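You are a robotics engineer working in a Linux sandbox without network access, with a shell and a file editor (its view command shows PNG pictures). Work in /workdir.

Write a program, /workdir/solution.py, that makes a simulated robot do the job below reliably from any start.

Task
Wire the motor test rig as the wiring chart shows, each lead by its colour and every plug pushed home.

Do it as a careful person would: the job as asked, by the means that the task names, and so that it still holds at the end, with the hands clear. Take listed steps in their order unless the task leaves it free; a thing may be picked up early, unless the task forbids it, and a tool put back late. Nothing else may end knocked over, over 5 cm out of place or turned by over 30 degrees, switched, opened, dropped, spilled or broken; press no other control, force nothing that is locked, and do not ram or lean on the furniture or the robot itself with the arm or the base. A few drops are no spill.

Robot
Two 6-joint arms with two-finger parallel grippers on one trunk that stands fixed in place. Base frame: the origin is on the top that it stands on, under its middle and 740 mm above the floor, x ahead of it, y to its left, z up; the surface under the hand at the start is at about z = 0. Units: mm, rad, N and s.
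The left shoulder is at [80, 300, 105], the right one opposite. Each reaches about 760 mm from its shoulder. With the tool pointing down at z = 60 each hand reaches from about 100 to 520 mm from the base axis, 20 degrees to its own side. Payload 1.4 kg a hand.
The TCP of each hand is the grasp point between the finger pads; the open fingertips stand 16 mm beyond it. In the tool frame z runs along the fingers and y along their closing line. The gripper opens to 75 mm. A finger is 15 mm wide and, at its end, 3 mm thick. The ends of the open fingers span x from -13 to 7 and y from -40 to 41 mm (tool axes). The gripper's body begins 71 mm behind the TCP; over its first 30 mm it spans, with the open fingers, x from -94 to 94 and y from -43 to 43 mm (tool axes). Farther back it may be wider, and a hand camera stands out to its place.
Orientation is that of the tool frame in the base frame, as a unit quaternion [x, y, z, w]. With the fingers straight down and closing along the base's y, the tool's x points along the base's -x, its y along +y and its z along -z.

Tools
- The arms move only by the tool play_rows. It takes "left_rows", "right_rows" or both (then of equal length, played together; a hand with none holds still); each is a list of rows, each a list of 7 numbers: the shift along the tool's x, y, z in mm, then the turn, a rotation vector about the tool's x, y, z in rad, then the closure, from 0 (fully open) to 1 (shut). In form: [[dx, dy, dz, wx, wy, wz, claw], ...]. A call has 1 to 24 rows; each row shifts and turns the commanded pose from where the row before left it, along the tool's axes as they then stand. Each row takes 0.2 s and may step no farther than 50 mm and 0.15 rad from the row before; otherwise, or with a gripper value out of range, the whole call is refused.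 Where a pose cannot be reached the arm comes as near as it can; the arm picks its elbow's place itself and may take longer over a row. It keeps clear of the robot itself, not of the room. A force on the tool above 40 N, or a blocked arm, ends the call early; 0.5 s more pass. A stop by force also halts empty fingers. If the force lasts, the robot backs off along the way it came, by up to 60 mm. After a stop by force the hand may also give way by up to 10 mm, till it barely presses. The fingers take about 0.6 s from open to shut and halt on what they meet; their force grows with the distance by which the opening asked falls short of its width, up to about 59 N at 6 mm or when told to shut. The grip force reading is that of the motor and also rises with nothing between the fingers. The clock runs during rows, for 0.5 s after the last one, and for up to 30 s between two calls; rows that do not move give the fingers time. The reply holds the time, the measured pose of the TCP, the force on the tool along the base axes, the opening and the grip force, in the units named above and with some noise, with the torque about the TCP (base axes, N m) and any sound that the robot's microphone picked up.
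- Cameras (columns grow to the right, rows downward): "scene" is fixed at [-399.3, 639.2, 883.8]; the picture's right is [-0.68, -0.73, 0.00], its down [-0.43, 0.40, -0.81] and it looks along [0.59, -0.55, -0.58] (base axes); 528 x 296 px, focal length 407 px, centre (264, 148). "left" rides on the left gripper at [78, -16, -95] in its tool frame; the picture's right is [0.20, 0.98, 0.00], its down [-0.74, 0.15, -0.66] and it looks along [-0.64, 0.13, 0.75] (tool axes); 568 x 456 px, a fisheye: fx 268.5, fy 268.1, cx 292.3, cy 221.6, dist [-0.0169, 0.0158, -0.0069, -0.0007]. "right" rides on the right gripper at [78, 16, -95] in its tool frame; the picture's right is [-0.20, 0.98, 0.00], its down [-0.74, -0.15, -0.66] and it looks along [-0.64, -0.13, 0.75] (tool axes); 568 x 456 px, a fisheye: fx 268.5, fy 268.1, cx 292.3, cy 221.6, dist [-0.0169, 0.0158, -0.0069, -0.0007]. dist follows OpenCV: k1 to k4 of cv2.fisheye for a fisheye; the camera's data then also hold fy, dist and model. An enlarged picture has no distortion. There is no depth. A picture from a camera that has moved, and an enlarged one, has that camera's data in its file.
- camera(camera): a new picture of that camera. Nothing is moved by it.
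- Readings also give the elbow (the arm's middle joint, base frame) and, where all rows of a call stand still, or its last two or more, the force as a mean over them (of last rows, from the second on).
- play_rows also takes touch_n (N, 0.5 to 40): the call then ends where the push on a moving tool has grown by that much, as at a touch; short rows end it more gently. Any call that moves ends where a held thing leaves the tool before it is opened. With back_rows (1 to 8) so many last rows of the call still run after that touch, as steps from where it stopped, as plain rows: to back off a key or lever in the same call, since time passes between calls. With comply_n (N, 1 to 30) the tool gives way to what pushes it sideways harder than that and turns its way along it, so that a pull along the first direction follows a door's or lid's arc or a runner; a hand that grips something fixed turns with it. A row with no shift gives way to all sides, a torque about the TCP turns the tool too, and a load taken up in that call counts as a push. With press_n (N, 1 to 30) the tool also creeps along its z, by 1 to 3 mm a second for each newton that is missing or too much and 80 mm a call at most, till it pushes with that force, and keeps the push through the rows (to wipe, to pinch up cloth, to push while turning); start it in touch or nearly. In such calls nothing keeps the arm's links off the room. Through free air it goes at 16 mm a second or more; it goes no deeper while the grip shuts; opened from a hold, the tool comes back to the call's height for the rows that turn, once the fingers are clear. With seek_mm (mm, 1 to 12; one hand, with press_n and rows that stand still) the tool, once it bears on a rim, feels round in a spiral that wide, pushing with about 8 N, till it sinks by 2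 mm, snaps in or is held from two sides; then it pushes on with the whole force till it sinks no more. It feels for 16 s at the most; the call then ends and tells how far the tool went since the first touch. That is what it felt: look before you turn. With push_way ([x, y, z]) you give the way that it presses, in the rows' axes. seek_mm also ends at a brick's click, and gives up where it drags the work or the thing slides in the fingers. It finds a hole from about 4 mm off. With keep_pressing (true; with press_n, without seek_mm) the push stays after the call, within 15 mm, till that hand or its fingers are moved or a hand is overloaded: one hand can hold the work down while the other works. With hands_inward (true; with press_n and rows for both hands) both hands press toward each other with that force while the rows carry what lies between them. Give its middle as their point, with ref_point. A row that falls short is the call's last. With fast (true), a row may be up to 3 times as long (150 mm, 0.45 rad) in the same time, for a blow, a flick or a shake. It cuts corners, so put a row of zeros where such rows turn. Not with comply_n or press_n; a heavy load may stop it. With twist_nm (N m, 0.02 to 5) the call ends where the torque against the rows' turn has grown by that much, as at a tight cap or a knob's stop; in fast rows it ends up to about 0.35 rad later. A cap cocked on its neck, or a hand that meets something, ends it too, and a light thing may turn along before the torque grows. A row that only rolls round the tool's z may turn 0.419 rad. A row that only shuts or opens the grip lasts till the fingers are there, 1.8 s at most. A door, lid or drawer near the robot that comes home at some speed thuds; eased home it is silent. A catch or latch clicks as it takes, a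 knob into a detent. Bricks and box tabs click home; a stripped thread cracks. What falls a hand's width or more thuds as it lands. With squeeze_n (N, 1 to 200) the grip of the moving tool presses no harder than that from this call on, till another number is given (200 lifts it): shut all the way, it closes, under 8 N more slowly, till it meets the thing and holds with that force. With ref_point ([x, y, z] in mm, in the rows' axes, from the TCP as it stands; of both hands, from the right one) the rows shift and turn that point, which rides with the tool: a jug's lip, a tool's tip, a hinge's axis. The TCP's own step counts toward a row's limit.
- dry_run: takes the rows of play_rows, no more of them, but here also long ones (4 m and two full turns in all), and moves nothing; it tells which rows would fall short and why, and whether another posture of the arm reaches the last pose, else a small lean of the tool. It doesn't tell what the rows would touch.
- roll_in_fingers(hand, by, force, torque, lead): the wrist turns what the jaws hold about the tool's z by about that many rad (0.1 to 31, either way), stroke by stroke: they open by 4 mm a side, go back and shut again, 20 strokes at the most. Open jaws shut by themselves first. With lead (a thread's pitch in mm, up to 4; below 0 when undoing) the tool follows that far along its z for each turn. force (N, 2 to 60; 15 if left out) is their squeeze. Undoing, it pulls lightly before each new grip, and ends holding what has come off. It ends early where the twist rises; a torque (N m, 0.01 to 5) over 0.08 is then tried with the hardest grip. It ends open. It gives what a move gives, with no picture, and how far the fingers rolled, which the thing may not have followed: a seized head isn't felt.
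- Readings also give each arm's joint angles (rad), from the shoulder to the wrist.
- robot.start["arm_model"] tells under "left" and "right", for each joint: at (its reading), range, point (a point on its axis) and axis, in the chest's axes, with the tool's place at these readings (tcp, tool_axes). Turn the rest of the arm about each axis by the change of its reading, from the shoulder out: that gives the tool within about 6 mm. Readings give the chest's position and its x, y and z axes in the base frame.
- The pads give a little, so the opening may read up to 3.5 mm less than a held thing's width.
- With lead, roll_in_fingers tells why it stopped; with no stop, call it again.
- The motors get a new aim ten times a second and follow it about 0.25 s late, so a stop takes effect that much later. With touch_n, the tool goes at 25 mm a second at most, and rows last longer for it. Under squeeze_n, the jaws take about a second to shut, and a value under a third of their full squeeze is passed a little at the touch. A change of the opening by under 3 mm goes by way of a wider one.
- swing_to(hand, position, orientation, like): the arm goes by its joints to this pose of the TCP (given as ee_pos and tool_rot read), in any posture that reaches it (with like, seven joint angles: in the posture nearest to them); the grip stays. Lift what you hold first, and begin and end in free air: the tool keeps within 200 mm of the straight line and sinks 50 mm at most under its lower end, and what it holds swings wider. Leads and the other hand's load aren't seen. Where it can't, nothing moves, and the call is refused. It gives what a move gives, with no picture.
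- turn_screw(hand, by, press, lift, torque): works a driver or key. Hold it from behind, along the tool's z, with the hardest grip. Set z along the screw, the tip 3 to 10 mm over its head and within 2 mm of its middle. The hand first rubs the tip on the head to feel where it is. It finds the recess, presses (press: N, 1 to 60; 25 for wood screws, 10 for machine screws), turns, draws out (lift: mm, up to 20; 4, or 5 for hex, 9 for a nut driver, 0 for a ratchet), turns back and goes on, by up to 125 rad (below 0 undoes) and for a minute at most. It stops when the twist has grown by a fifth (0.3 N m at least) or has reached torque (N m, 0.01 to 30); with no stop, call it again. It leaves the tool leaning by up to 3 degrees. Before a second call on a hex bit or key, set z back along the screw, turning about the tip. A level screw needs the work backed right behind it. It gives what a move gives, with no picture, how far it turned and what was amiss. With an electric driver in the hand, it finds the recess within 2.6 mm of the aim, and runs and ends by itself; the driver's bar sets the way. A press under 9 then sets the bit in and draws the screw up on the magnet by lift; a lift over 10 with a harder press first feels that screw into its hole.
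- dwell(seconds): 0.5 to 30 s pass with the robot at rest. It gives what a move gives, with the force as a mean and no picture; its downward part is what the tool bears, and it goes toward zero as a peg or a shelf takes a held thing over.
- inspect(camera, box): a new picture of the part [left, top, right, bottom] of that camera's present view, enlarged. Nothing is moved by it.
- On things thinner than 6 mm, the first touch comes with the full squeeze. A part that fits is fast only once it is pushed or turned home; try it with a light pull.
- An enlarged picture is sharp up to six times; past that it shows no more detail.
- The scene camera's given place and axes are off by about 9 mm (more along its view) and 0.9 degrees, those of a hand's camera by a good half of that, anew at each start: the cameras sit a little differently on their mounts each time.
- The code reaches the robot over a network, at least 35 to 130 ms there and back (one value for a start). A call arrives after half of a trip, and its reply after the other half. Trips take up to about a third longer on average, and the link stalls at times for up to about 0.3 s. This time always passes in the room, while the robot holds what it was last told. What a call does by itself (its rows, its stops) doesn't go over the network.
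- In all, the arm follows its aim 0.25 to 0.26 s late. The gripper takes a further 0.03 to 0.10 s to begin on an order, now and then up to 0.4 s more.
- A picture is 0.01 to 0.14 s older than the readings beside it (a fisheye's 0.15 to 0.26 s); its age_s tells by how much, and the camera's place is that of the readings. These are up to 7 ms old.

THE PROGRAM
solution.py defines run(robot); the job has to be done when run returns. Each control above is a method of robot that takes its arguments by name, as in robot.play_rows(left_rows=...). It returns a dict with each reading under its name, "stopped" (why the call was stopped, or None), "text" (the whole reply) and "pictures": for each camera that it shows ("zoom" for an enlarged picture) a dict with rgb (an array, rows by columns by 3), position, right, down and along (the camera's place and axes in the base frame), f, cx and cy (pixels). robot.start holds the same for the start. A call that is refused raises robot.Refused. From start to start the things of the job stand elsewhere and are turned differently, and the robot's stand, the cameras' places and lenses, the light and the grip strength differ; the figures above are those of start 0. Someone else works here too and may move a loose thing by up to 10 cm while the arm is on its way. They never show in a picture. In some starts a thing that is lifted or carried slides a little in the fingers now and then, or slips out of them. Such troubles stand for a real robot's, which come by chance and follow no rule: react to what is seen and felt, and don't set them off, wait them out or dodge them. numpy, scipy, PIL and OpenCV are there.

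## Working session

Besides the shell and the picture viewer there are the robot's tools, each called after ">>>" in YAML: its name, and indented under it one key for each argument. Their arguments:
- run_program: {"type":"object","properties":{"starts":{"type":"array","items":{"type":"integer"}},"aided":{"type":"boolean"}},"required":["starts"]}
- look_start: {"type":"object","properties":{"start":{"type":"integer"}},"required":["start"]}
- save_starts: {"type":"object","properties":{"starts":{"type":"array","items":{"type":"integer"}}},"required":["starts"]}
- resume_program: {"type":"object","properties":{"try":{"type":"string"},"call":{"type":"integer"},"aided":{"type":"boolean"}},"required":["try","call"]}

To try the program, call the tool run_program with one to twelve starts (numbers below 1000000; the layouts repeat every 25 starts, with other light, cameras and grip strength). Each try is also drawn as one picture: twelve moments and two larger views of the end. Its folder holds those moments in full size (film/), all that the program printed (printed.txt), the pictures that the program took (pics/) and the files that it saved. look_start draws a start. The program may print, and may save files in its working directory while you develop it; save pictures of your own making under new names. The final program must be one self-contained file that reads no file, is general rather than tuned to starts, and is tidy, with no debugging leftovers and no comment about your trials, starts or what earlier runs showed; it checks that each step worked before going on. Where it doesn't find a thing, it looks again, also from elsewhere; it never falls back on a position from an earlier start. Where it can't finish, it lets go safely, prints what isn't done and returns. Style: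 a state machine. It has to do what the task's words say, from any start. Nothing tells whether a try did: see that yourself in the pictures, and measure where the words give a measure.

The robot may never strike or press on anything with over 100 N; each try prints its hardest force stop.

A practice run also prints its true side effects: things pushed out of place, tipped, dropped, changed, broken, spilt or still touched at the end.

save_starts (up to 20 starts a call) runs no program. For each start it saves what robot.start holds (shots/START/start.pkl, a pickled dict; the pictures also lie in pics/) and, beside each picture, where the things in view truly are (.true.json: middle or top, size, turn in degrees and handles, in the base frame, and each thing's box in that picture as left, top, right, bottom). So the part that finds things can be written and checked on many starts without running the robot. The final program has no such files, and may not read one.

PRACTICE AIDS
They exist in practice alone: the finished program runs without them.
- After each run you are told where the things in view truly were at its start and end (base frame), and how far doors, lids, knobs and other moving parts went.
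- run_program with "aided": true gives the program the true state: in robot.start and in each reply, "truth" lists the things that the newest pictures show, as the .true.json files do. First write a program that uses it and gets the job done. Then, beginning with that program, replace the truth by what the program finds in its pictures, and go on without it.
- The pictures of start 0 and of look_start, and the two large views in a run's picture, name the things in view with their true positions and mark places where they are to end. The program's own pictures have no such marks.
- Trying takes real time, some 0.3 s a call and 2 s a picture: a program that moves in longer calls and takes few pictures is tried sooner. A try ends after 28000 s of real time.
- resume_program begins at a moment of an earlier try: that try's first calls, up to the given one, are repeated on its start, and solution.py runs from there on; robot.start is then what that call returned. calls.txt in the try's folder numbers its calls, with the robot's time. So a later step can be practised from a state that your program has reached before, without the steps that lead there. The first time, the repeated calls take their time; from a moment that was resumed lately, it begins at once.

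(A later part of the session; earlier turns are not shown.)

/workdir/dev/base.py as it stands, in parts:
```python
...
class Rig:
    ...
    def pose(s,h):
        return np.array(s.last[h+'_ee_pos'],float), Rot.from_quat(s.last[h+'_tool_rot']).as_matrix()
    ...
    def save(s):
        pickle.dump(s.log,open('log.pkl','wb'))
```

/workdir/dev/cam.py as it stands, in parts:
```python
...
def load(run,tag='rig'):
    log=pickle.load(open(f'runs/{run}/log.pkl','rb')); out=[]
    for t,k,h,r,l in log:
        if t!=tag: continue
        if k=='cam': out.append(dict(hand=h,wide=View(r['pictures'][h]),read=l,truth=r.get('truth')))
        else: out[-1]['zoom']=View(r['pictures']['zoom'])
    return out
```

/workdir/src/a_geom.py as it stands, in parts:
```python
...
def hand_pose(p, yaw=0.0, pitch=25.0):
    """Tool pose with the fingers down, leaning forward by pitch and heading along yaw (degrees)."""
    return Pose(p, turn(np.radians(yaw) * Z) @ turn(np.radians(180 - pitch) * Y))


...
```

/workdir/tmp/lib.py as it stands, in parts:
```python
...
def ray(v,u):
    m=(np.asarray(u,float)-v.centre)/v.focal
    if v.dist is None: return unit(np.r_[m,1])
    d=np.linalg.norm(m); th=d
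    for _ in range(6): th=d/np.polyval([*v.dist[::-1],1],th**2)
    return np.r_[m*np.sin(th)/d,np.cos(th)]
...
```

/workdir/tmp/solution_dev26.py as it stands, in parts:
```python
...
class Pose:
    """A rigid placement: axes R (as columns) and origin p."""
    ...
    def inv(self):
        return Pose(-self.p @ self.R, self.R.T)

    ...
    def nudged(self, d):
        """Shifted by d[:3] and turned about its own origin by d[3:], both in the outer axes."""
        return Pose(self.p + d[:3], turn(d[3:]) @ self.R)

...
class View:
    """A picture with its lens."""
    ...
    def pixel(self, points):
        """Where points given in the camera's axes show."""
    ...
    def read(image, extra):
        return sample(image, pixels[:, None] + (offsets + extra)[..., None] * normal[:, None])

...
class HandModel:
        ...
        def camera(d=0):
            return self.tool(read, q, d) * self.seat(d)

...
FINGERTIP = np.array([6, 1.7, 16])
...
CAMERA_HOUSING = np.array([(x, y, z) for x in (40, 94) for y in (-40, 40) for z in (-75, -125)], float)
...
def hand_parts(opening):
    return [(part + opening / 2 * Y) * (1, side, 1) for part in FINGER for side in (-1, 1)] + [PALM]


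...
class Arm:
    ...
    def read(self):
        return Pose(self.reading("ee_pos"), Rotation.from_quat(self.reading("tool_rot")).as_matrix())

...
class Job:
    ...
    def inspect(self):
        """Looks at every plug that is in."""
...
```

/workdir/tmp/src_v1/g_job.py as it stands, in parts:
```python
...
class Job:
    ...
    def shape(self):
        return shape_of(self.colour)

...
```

>>> run_program:
  starts: [0]

```text
start 0: the program ran to its end; ended at 8 s after 13 calls; force stops 0; side effects: none; picture: runs/022_start0/film.png
truly, at the start (base frame, mm): red lead middle [291.0, 144.0, 4.0]; red plug middle [415.0, 137.0, 6.0], turned -107.0 degrees; red plug middle [396.0, 80.0, 6.0], turned -109.0 degrees; black lead middle [224.0, 207.0, 3.0]; black plug middle [335.0, 275.0, 6.0], turned -69.0 degrees; black plug middle [341.0, 216.0, 6.0], turned -70.0 degrees; orange lead middle [252.0, -19.0, 4.0]; orange plug middle [327.0, 34.0, 6.0], turned -74.0 degrees; orange plug middle [343.0, -24.0, 6.0], turned -76.0 degrees; yellow lead middle [247.0, -370.0, 4.0]; yellow plug middle [355.0, -356.0, 6.0], turned -96.0 degrees; yellow plug middle [357.0, -408.0, 6.0], turned -98.0 degrees; blue lead middle [244.0, -95.0, 5.0]; blue plug middle [359.0, -104.0, 6.0], turned -107.0 degrees; blue plug middle [348.0, -161.0, 6.0], turned -109.0 degrees; green lead middle [260.0, -315.0, 3.0]
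truly, at the end (base frame, mm): red lead middle [291.0, 144.0, 4.0]; red plug middle [415.0, 137.0, 6.0], turned -107.0 degrees; red plug middle [396.0, 80.0, 6.0], turned -109.0 degrees; black lead middle [224.0, 207.0, 3.0]; black plug middle [335.0, 275.0, 6.0], turned -69.0 degrees; black plug middle [341.0, 216.0, 6.0], turned -70.0 degrees; orange lead middle [252.0, -19.0, 4.0]; orange plug middle [327.0, 34.0, 6.0], turned -74.0 degrees; orange plug middle [343.0, -24.0, 6.0], turned -76.0 degrees; yellow lead middle [247.0, -370.0, 4.0]; blue lead middle [244.0, -95.0, 5.0]; blue plug middle [359.0, -104.0, 6.0], turned -107.0 degrees; blue plug middle [348.0, -161.0, 6.0], turned -109.0 degrees; green lead middle [260.0, -315.0, 3.0]; green plug middle [336.0, -236.0, 6.0], turned -60.0 degrees; green plug middle [365.0, -283.0, 6.0], turned -59.0 degrees
left it found no way there; nothing moved
left it found no way there; nothing moved
left it found no way there; nothing moved
```

```bash
cd /workdir; cp tmp/solution_dev26.py solution.py; cat > tmp/t3.py <<'E'
exec(open('/workdir/tmp/lib.py').read())
D=pickle.load(open('runs/022_start0/hand.pkl','rb')); ims=[]
for r,w,z,z2 in D:
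    for zz in (z,z2):
        p=zz['pictures']['zoom']; v=View(p); im=np.clip((p['rgb']/255.)**0.55*255,0,255).astype(np.uint8); im=cv2.resize(im,(700,700)); S=700/p['rgb'].shape[0]
        ims.append(im)
Image.fromarray(np.vstack([np.hstack(ims[i:i+2]) for i in range(0,len(ims),2)])).save('tmp/a.png')
E
python3 tmp/t3.py
```

```text
(no output)
```

View /workdir/tmp/a.png

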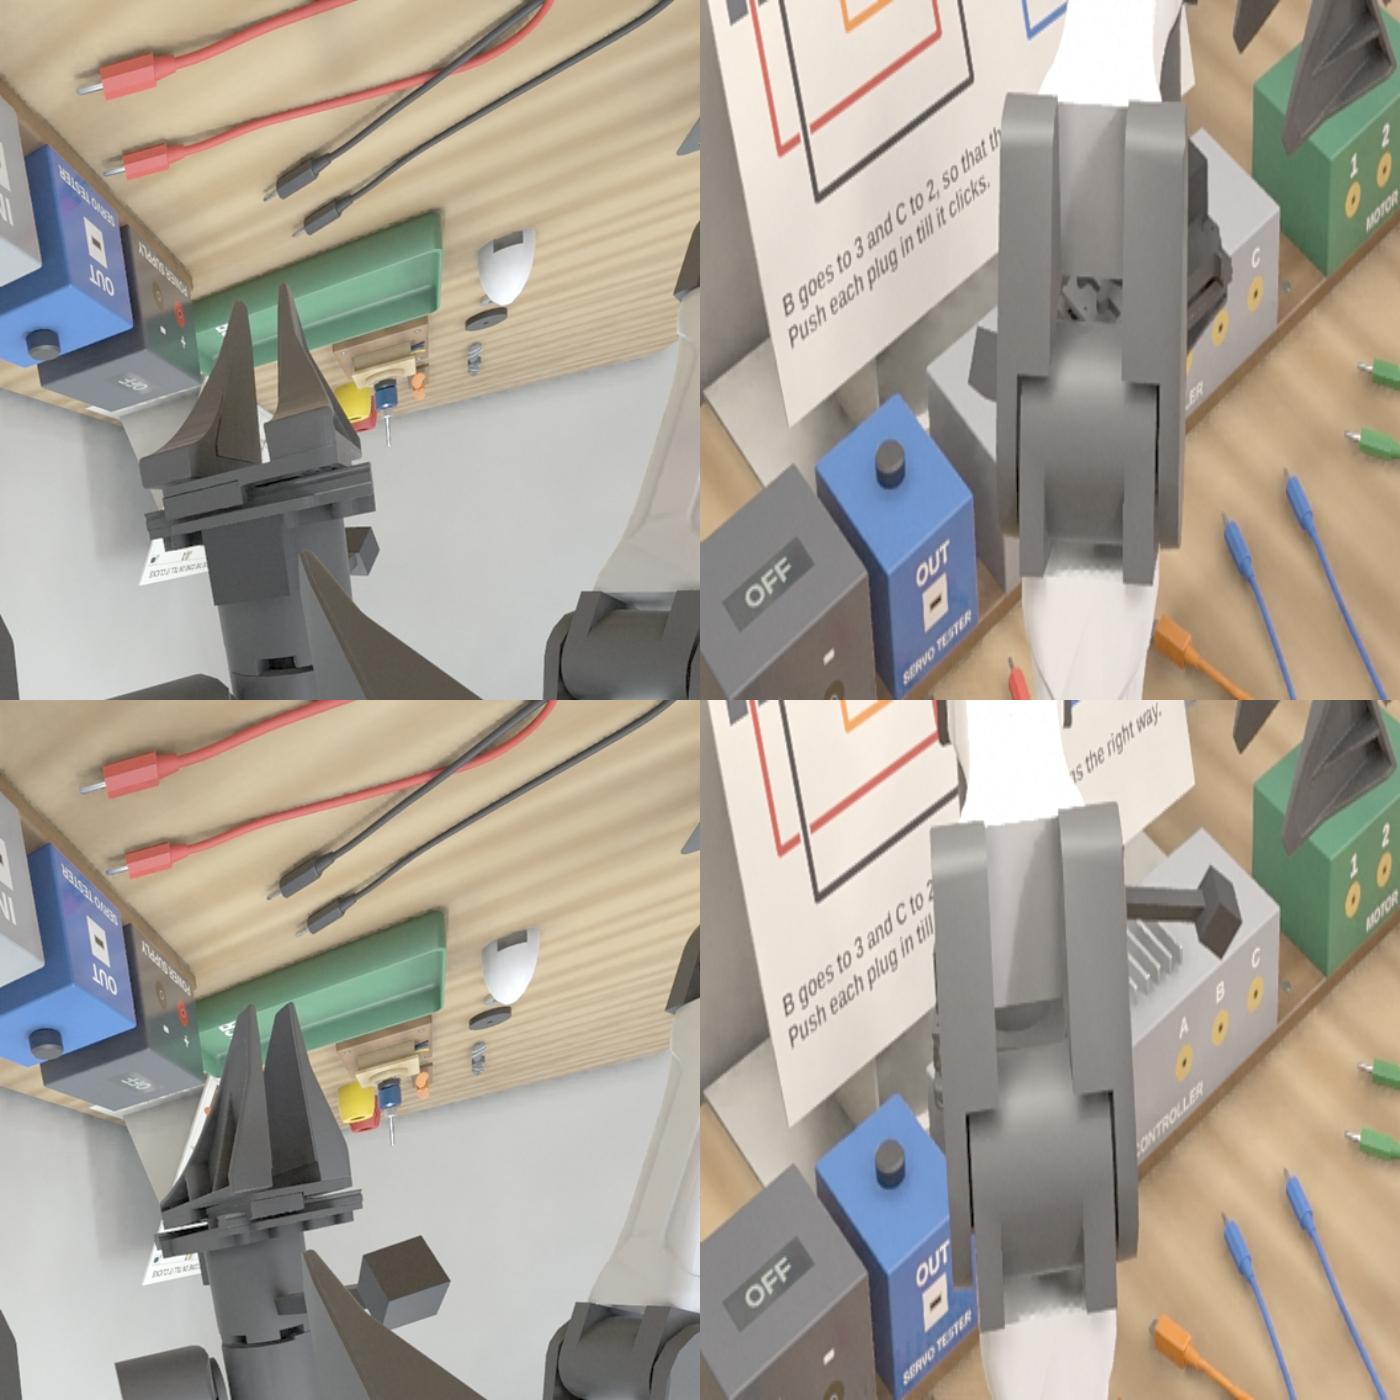

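```bash
cd /workdir; cat > tmp/t3.py <<'E'
exec(open('/workdir/tmp/lib.py').read())
from scipy.spatial import ConvexHull
D=pickle.load(open('runs/022_start0/hand.pkl','rb')); ims=[]
tips_px=[[(240,300),(284,283)],[(251,306),(290,303)]]
for (r,w,z,z2),tp in zip(D,tips_px):
    p=z['pictures']['zoom']; v=View(p); N=1400; im=np.clip((p['rgb']/255.)**0.55*255,0,255).astype(np.uint8); im=cv2.resize(im,(N,N),interpolation=cv2.INTER_CUBIC); S=N/p['rgb'].shape[0]
    tool=Pose(z['left_ee_pos'],Rotation.from_quat(z['left_tool_rot']).as_matrix()); wd=z['left_gripper_width']
    ic=v.as_read.inv()*tool
    tips=np.array([(FINGERTIP+wd/2*Y)*(1,s,1) for s in (-1,1)])
    off=np.mean(tp,0)*2-v.pixel(ic(tips)).mean(0)*S
    print(wd,v.pixel(ic(tips))*S/2,off,ic.inv().p, tool.R.round(2))
    for part in hand_parts(wd)+[CAMERA_HOUSING]:
        u=v.pixel(ic(part))*S+off
        H=ConvexHull(part)
        for s in H.simplices:
            cv2.polylines(im,[u[s].astype(np.int32)],True,(255,0,0),1)
    ims.append(im[500:1350,150:950])
Image.fromarray(np.hstack(ims)).save('tmp/a.png')
E
python3 tmp/t3.py
```

```text
Traceback (most recent call last):
  File "/workdir/tmp/t3.py", line 7, in <module>
    tool=Pose(z['left_ee_pos'],Rotation.from_quat(z['left_tool_rot']).as_matrix()); wd=z['left_gripper_width']
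              ~^^^^^^^^^^^^^^^
KeyError: 'left_ee_pos'
```

View /workdir/tmp/a.png

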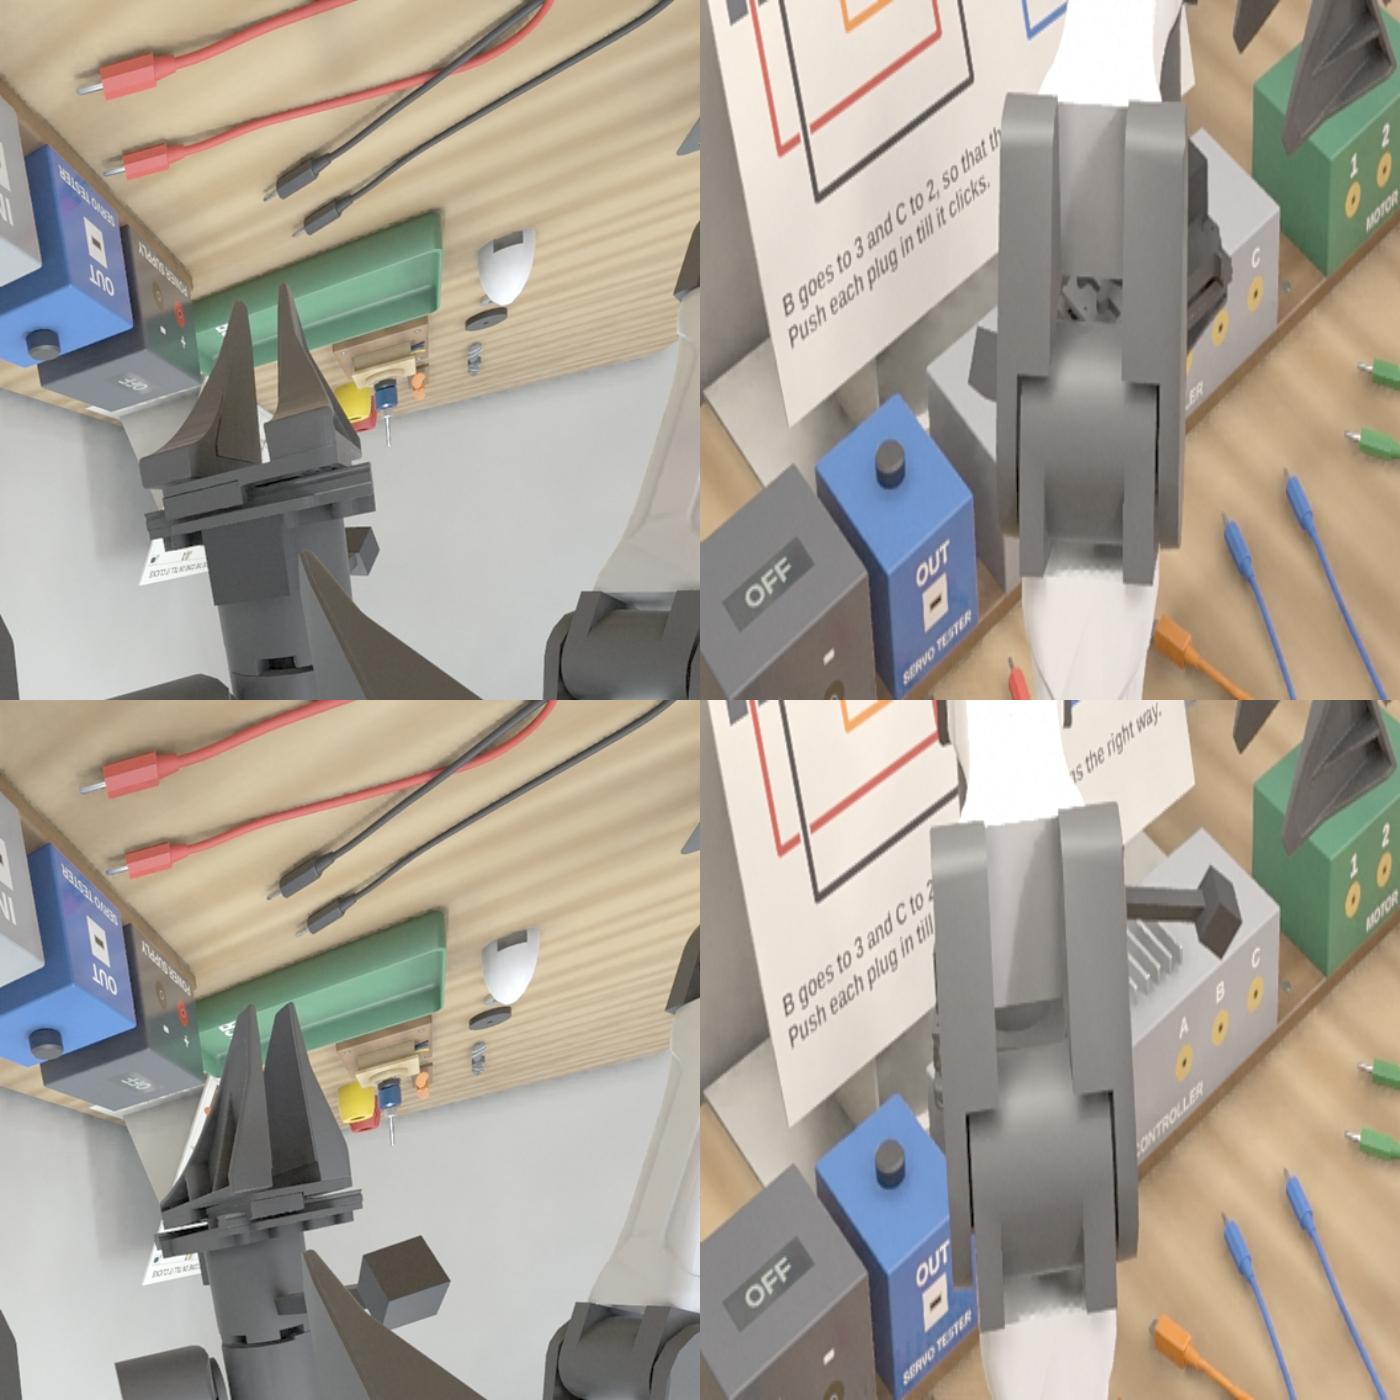

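```bash
cd /workdir; sed -i "s/z\['left_/r['left_/g" tmp/t3.py; python3 tmp/t3.py && echo ok
```

```text
17.7 [[286.63 307.74]
 [243.92 324.5 ]] [ -6.56 -49.24] [-286.93  -67.96  -84.96] [[-0.01  1.    0.  ]
 [ 1.    0.01 -0.01]
 [-0.01  0.   -1.  ]]
17.7 [[250.33 307.42]
 [290.62 305.29]] [ 0.06 -3.7 ] [ 250.91 -156.07  -85.53] [[-0.71 -0.71 -0.  ]
 [-0.71  0.71 -0.  ]
 [ 0.   -0.   -1.  ]]
ok
```

View /workdir/tmp/a.png

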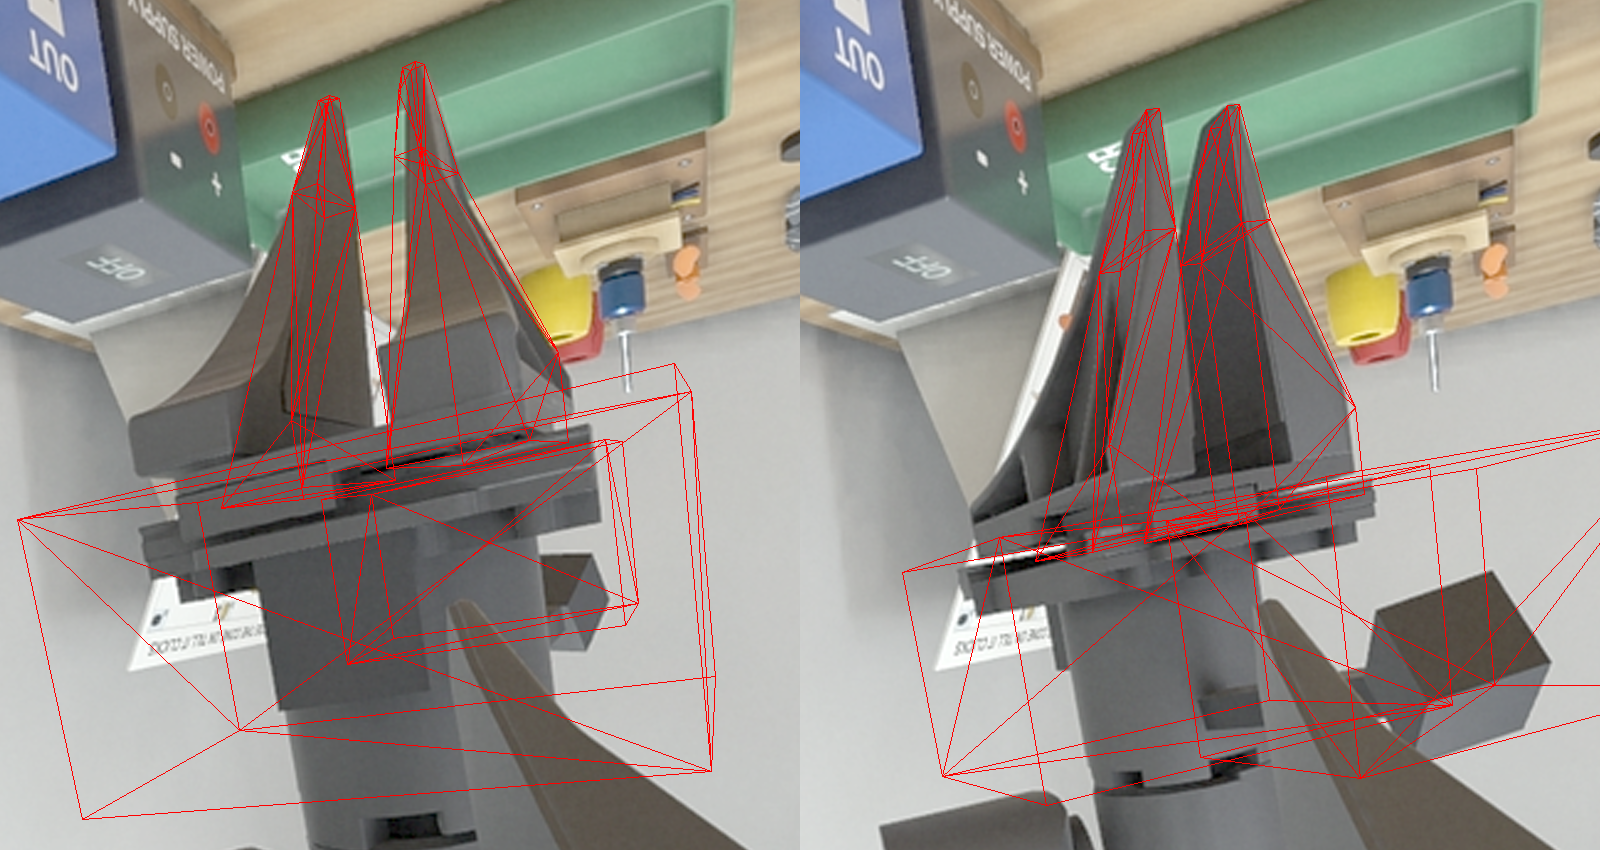

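```bash
cd /workdir; cat > tmp/t4.py <<'E'
exec(open('/workdir/tmp/lib.py').read())
from scipy.optimize import least_squares
from scipy.spatial import ConvexHull
D=pickle.load(open('runs/022_start0/hand.pkl','rb')); h=8.85
def pts(k,x0,zt,yo,zb):
    if k==0: return [((6,-h-1.7,16),(412,65)),((6,h+1.7,16),(330,97)),((x0,-h,zt),(378,346)),((x0,-h-yo,zt),(518,313)),((x0,h,zt),(232,392)),((x0,h+yo,zt),(130,420)),((x0,h,zb),(238,456)),((x0,h+yo,zb),(136,477)),((8,-h-25.5,-54),(570,378)),((8,h,zb),(372,427))]
    return [((6,-h-1.7,16),(353,110)),((6,h+1.7,16),(433,105)),((8,h+25.5,-54),(554,405)),((8,h+25.5,zb),(557,452)),((x0,-h-yo,zt),(172,512)),((8,-h,zb),(394,470))]
V=[]
for r,w,z,z2 in D:
    p=z['pictures']['zoom']; v=View(p); tool=Pose(r['left_ee_pos'],Rotation.from_quat(r['left_tool_rot']).as_matrix()); V.append((v,v.as_read.inv()*tool,1400/p['rgb'].shape[0],p['rgb']))
def res(a):
    o=[]
    for k,(v,ic,S,_) in enumerate(V):
        d=a[4+6*k:10+6*k]; P,U=map(np.array,zip(*pts(k,*a[:4])))
        o+=list(((v.pixel(ic.nudged(d)(P))*S-(150,500)-U)/3).ravel())+list(d/np.array([10,10,6,.06,.06,.06]))
    return o
s=least_squares(res,np.r_[-85,-54,26,-70,np.zeros(12)]); print(s.x[:4],s.x[4:].round(2),np.round(s.fun,1))
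x0,zt,yo,zb=s.x[:4]; ims=[]
K=[(-22, 0, -9), (-22, 6, -9), (7, 0, -9), (7, 8, -9)]
F=[np.array(K+e,float) for e in ([(7, 0, 16), (7, 3.4, 16), (-1, 0, 14.5), (-1, 3, 14.5), (-9, 0, 7)],[(8, 25.5, -54), (8, 25.5, -75), (8, 0, -75)]+[(x0,y,z) for y in (0,yo) for z in (zt,-75)])]
for k,(v,ic,S,rgb) in enumerate(V):
    im=cv2.resize(np.clip((rgb/255.)**0.55*255,0,255).astype(np.uint8),(1400,1400),interpolation=cv2.INTER_CUBIC); ic=ic.nudged(s.x[4+6*k:10+6*k])
    for part in [(f+h*Y)*(1,sd,1) for f in F for sd in (-1,1)]+[np.array([(x,y,z) for x in (6,-94) for y in (-43,43) for z in (-71,-101)],float)]:
        u=v.pixel(ic(part))*S; H=ConvexHull(part)
        for i,sx in enumerate(H.simplices):
            for j,nb in enumerate(H.neighbors[i]):
                if H.equations[i,:3]@H.equations[nb,:3]<0.99:
                    a,b=u[np.delete(sx,j)].astype(int); cv2.line(im,tuple(map(int,a)),tuple(map(int,b)),(255,0,0),1)
    ims.append(im[500:1350,150:950])
Image.fromarray(np.hstack(ims)).save('tmp/a.png')
E
python3 tmp/t4.py
```

```text
[-157.92  -53.3    13.81  -60.51] [-2.79 -4.77 -9.56  0.06 -0.17 -0.07 -0.65  1.63 -3.99  0.04  0.07  0.05] [ 1.6  0.1 -1.6 -0.3  2.   1.2 -1.7  1.2  0.  -1.1 -2.5 -1.1  2.  -1.  -0.1  0.5 -3.3 -3.1  4.   3.8 -0.3 -0.5 -1.6  1.  -2.8 -1.1 -1.3  0.3  0.7  0.   0.3  3.7 -0.1 -2.7 -0.2 -0.1  0.6 -1.2 -0.1
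  0.2 -0.7  0.7  1.2  0.8]
```

View /workdir/tmp/a.png

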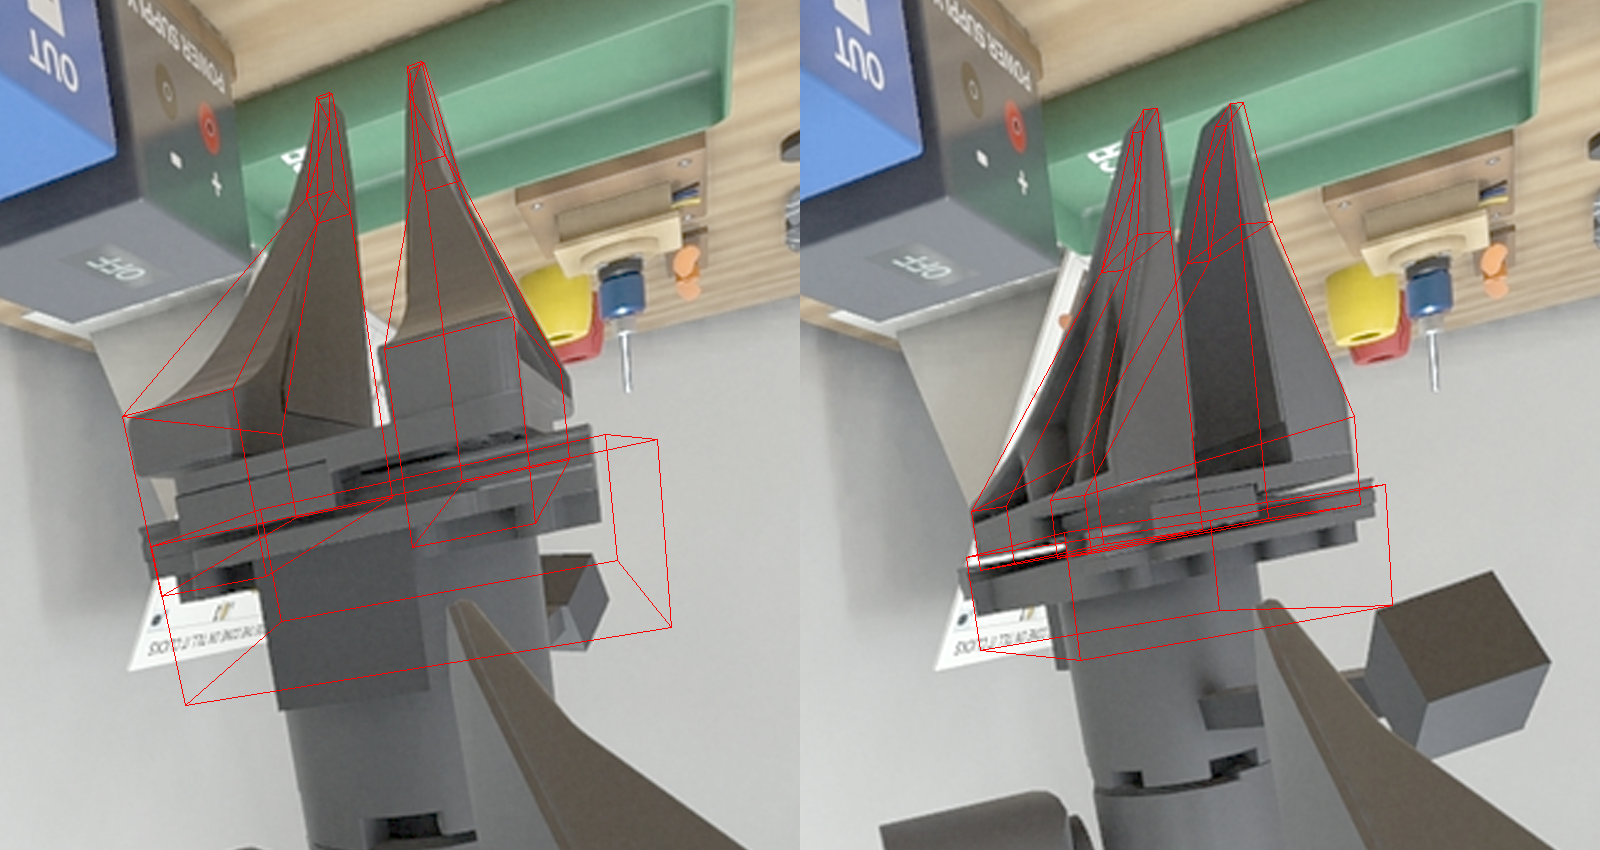

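```bash
cd /workdir; cat src/a_geom.py > solution.py; cat >> solution.py <<'E'


def run(robot):
    import pickle
    out = []
    def go(hand, pose):
        try:
            return robot.swing_to(hand=hand, position=[float(v) for v in pose.p], orientation=[float(v) for v in Rotation.from_matrix(pose.R).as_quat()])
        except Exception as e:
            print(hand, e)
    robot.play_rows(left_rows=[[0, 0, 0, 0, 0, 0, 0.76]] * 4, right_rows=[[0, 0, 0, 0, 0, 0, 0]] * 4)
    go("right", hand_pose((330, -110, 260), 70, 62))
    for yaw in (0, -25, 25, 50):
        r = go("left", hand_pose((330, 130, 130), yaw, 0)) or go("left", hand_pose((330, 190, 130), yaw, 0))
        if r is None:
            continue
        wide = robot.camera(camera="right")
        v = View(wide["pictures"]["right"])
        mid = np.array(r["left_ee_pos"]) + (20, 0, 40)
        u = v.pixel(v.as_read.inv()(mid))
        box = [int(np.clip(u[0] - 80, 0, 400)), int(np.clip(u[1] - 80, 0, 290))]
        z = robot.inspect(camera="right", box=box + [box[0] + 160, box[1] + 160])
        out.append((r, wide, z, None))
    pickle.dump(out, open("hand.pkl", "wb"))
E
```

```text
(no output)
```

>>> run_program:
  starts: [0]

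```text
start 0: the program ran to its end; ended at 9 s after 14 calls; force stops 0; side effects: none; picture: runs/023_start0/film.png
truly, at the start (base frame, mm): red lead middle [291.0, 144.0, 4.0]; red plug middle [415.0, 137.0, 6.0], turned -107.0 degrees; red plug middle [396.0, 80.0, 6.0], turned -109.0 degrees; black lead middle [224.0, 207.0, 3.0]; black plug middle [335.0, 275.0, 6.0], turned -69.0 degrees; black plug middle [341.0, 216.0, 6.0], turned -70.0 degrees; orange lead middle [252.0, -19.0, 4.0]; orange plug middle [327.0, 34.0, 6.0], turned -74.0 degrees; orange plug middle [343.0, -24.0, 6.0], turned -76.0 degrees; yellow lead middle [247.0, -370.0, 4.0]; yellow plug middle [355.0, -356.0, 6.0], turned -96.0 degrees; yellow plug middle [357.0, -408.0, 6.0], turned -98.0 degrees; blue lead middle [244.0, -95.0, 5.0]; blue plug middle [359.0, -104.0, 6.0], turned -107.0 degrees; blue plug middle [348.0, -161.0, 6.0], turned -109.0 degrees; green lead middle [260.0, -315.0, 3.0]
truly, at the end (base frame, mm): red lead middle [291.0, 144.0, 4.0]; red plug middle [415.0, 137.0, 6.0], turned -107.0 degrees; red plug middle [396.0, 80.0, 6.0], turned -109.0 degrees; black lead middle [224.0, 207.0, 3.0]; black plug middle [335.0, 275.0, 6.0], turned -69.0 degrees; black plug middle [341.0, 216.0, 6.0], turned -70.0 degrees; orange lead middle [252.0, -19.0, 4.0]; orange plug middle [327.0, 34.0, 6.0], turned -74.0 degrees; orange plug middle [343.0, -24.0, 6.0], turned -76.0 degrees; yellow lead middle [247.0, -370.0, 4.0]; blue lead middle [244.0, -95.0, 5.0]; blue plug middle [359.0, -104.0, 6.0], turned -107.0 degrees; blue plug middle [348.0, -161.0, 6.0], turned -109.0 degrees; green lead middle [260.0, -315.0, 3.0]; green plug middle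 [336.0, -236.0, 6.0], turned -60.0 degrees; green plug middle [365.0, -283.0, 6.0], turned -59.0 degrees
```

```bash
cd /workdir; cp tmp/solution_dev26.py solution.py; cat > tmp/t3.py <<'E'
exec(open('/workdir/tmp/lib.py').read())
from scipy.spatial import ConvexHull
D=pickle.load(open('runs/023_start0/hand.pkl','rb')); ims=[]
for (r,w,z,z2) in D:
    p=z['pictures']['zoom']; v=View(p); N=700; im=np.clip((p['rgb']/255.)**0.55*255,0,255).astype(np.uint8); im=cv2.resize(im,(N,N),interpolation=cv2.INTER_CUBIC); S=N/p['rgb'].shape[0]
    tool=Pose(r['left_ee_pos'],Rotation.from_quat(r['left_tool_rot']).as_matrix()); wd=r['left_gripper_width']
    ic=v.as_read.inv()*tool
    print(wd,ic.inv().p, v.pixel(ic(np.array([(FINGERTIP+wd/2*Y)*(1,s,1) for s in (-1,1)])))*S)
    ims.append(im)
ims+=[ims[0]*0]*(len(ims)%2)
Image.fromarray(np.vstack([np.hstack(ims[i:i+2]) for i in range(0,len(ims),2)])).save('tmp/a.png')
E
python3 tmp/t3.py
```

```text
17.7 [  56.71 -347.15 -105.01] [[342.81 249.23]
 [353.6  267.71]]
17.7 [ -92.76 -339.66 -105.16] [[353.46 250.62]
 [339.87 276.03]]
17.7 [ 197.57 -290.13 -106.4 ] [[326.17 258.07]
 [360.12 265.87]]
17.7 [ 300.99 -181.67 -107.47] [[313.42 263.79]
 [363.92 259.54]]
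```

View /workdir/tmp/a.png

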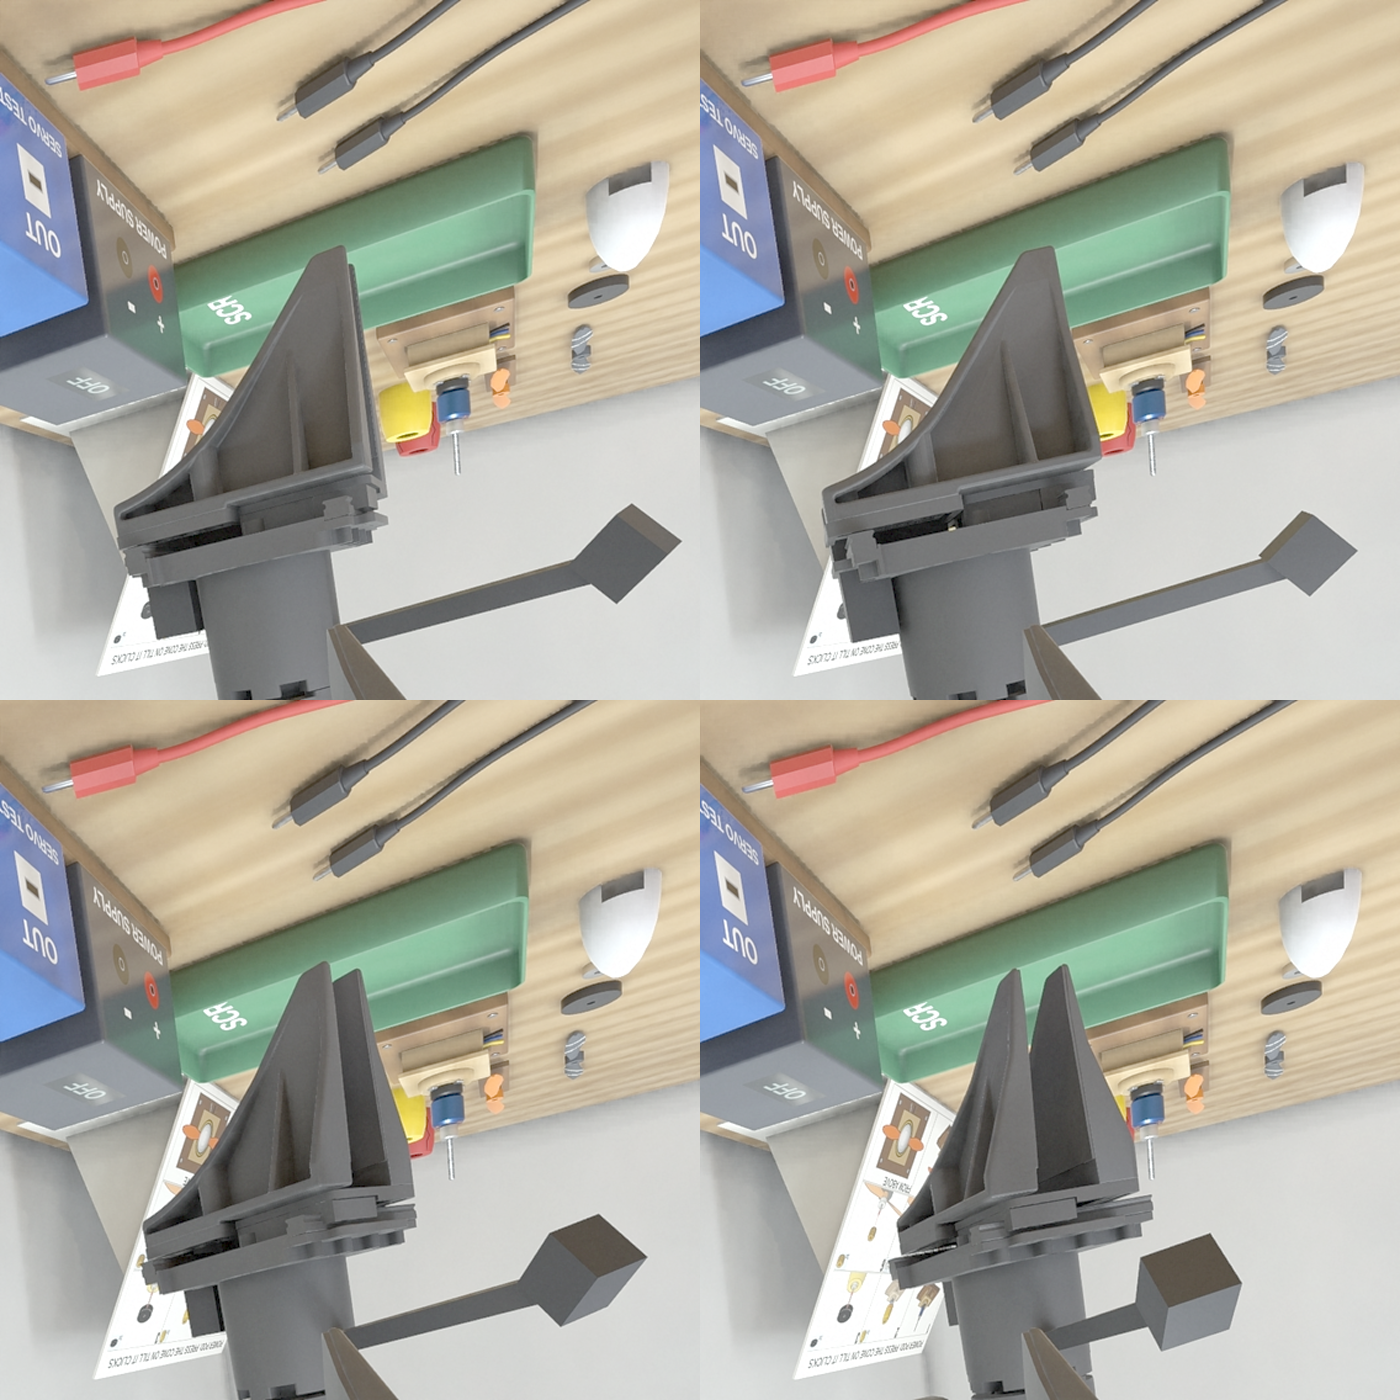

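```bash
cd /workdir; cat > tmp/t4.py <<'E'
exec(open('/workdir/tmp/lib.py').read())
D=pickle.load(open('runs/023_start0/hand.pkl','rb')); h=8.85
P={0:[((343,247),3),((315,255),3),((285,320),7),((250,385),12),((215,440),18),((170,480),23),((125,500),25),((114,512),25),((119,538),25),((365,475),25),((157,638),8),((148,590),8),((682,540),7),((632,505),7),((620,603),7)],
   1:[((353,247),3),((323,252),3),((292,320),7),((257,385),12),((222,438),18),((178,470),23),((130,487),25),((122,497),25),((127,525),25),((400,462),25),((152,640),8),((140,570),8),((657,552),7),((608,512),7),((612,597),7)]}
for k,pts in P.items():
    r,w,z,_=D[k]; p=z['pictures']['zoom']; v=View(p); S=700/p['rgb'].shape[0]
    tool=Pose(r['left_ee_pos'],Rotation.from_quat(r['left_tool_rot']).as_matrix()); cam=tool.inv()*v.as_read
    o=[]
    for u,y in pts:
        d=cam.R@ray(v,np.array(u)/S); t=(-h-y-cam.p[1])/d[1]; o.append(cam.p+t*d)
    o=np.array(o); print((o-o[0]+(7,o[0,1],16)).round(1).tolist())
E
python3 tmp/t4.py
```

```text
[[7.0, -11.9, 16.0], [-3.1, -11.9, 16.9], [-16.2, -15.9, -1.8], [-31.5, -20.9, -20.9], [-46.7, -26.9, -37.6], [-66.1, -31.9, -48.2], [-86.2, -33.9, -51.2], [-92.1, -33.9, -54.6], [-91.9, -33.9, -65.0], [8.7, -33.9, -65.2], [-90.5, -16.9, -108.2], [-90.7, -16.9, -87.1], [104.5, -15.9, -108.4], [90.9, -15.9, -94.0], [85.9, -15.9, -125.7]]
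[[7.0, -11.9, 16.0], [-3.9, -11.9, 16.5], [-19.1, -15.9, -4.8], [-35.9, -20.9, -25.3], [-52.2, -26.9, -41.9], [-70.2, -31.9, -50.6], [-88.5, -33.9, -53.3], [-92.0, -33.9, -56.1], [-92.0, -33.9, -66.0], [8.2, -33.9, -63.4], [-90.4, -16.9, -108.5], [-90.2, -16.9, -81.2], [107.2, -15.9, -111.9], [89.7, -15.9, -93.7], [89.4, -15.9, -125.6]]
```

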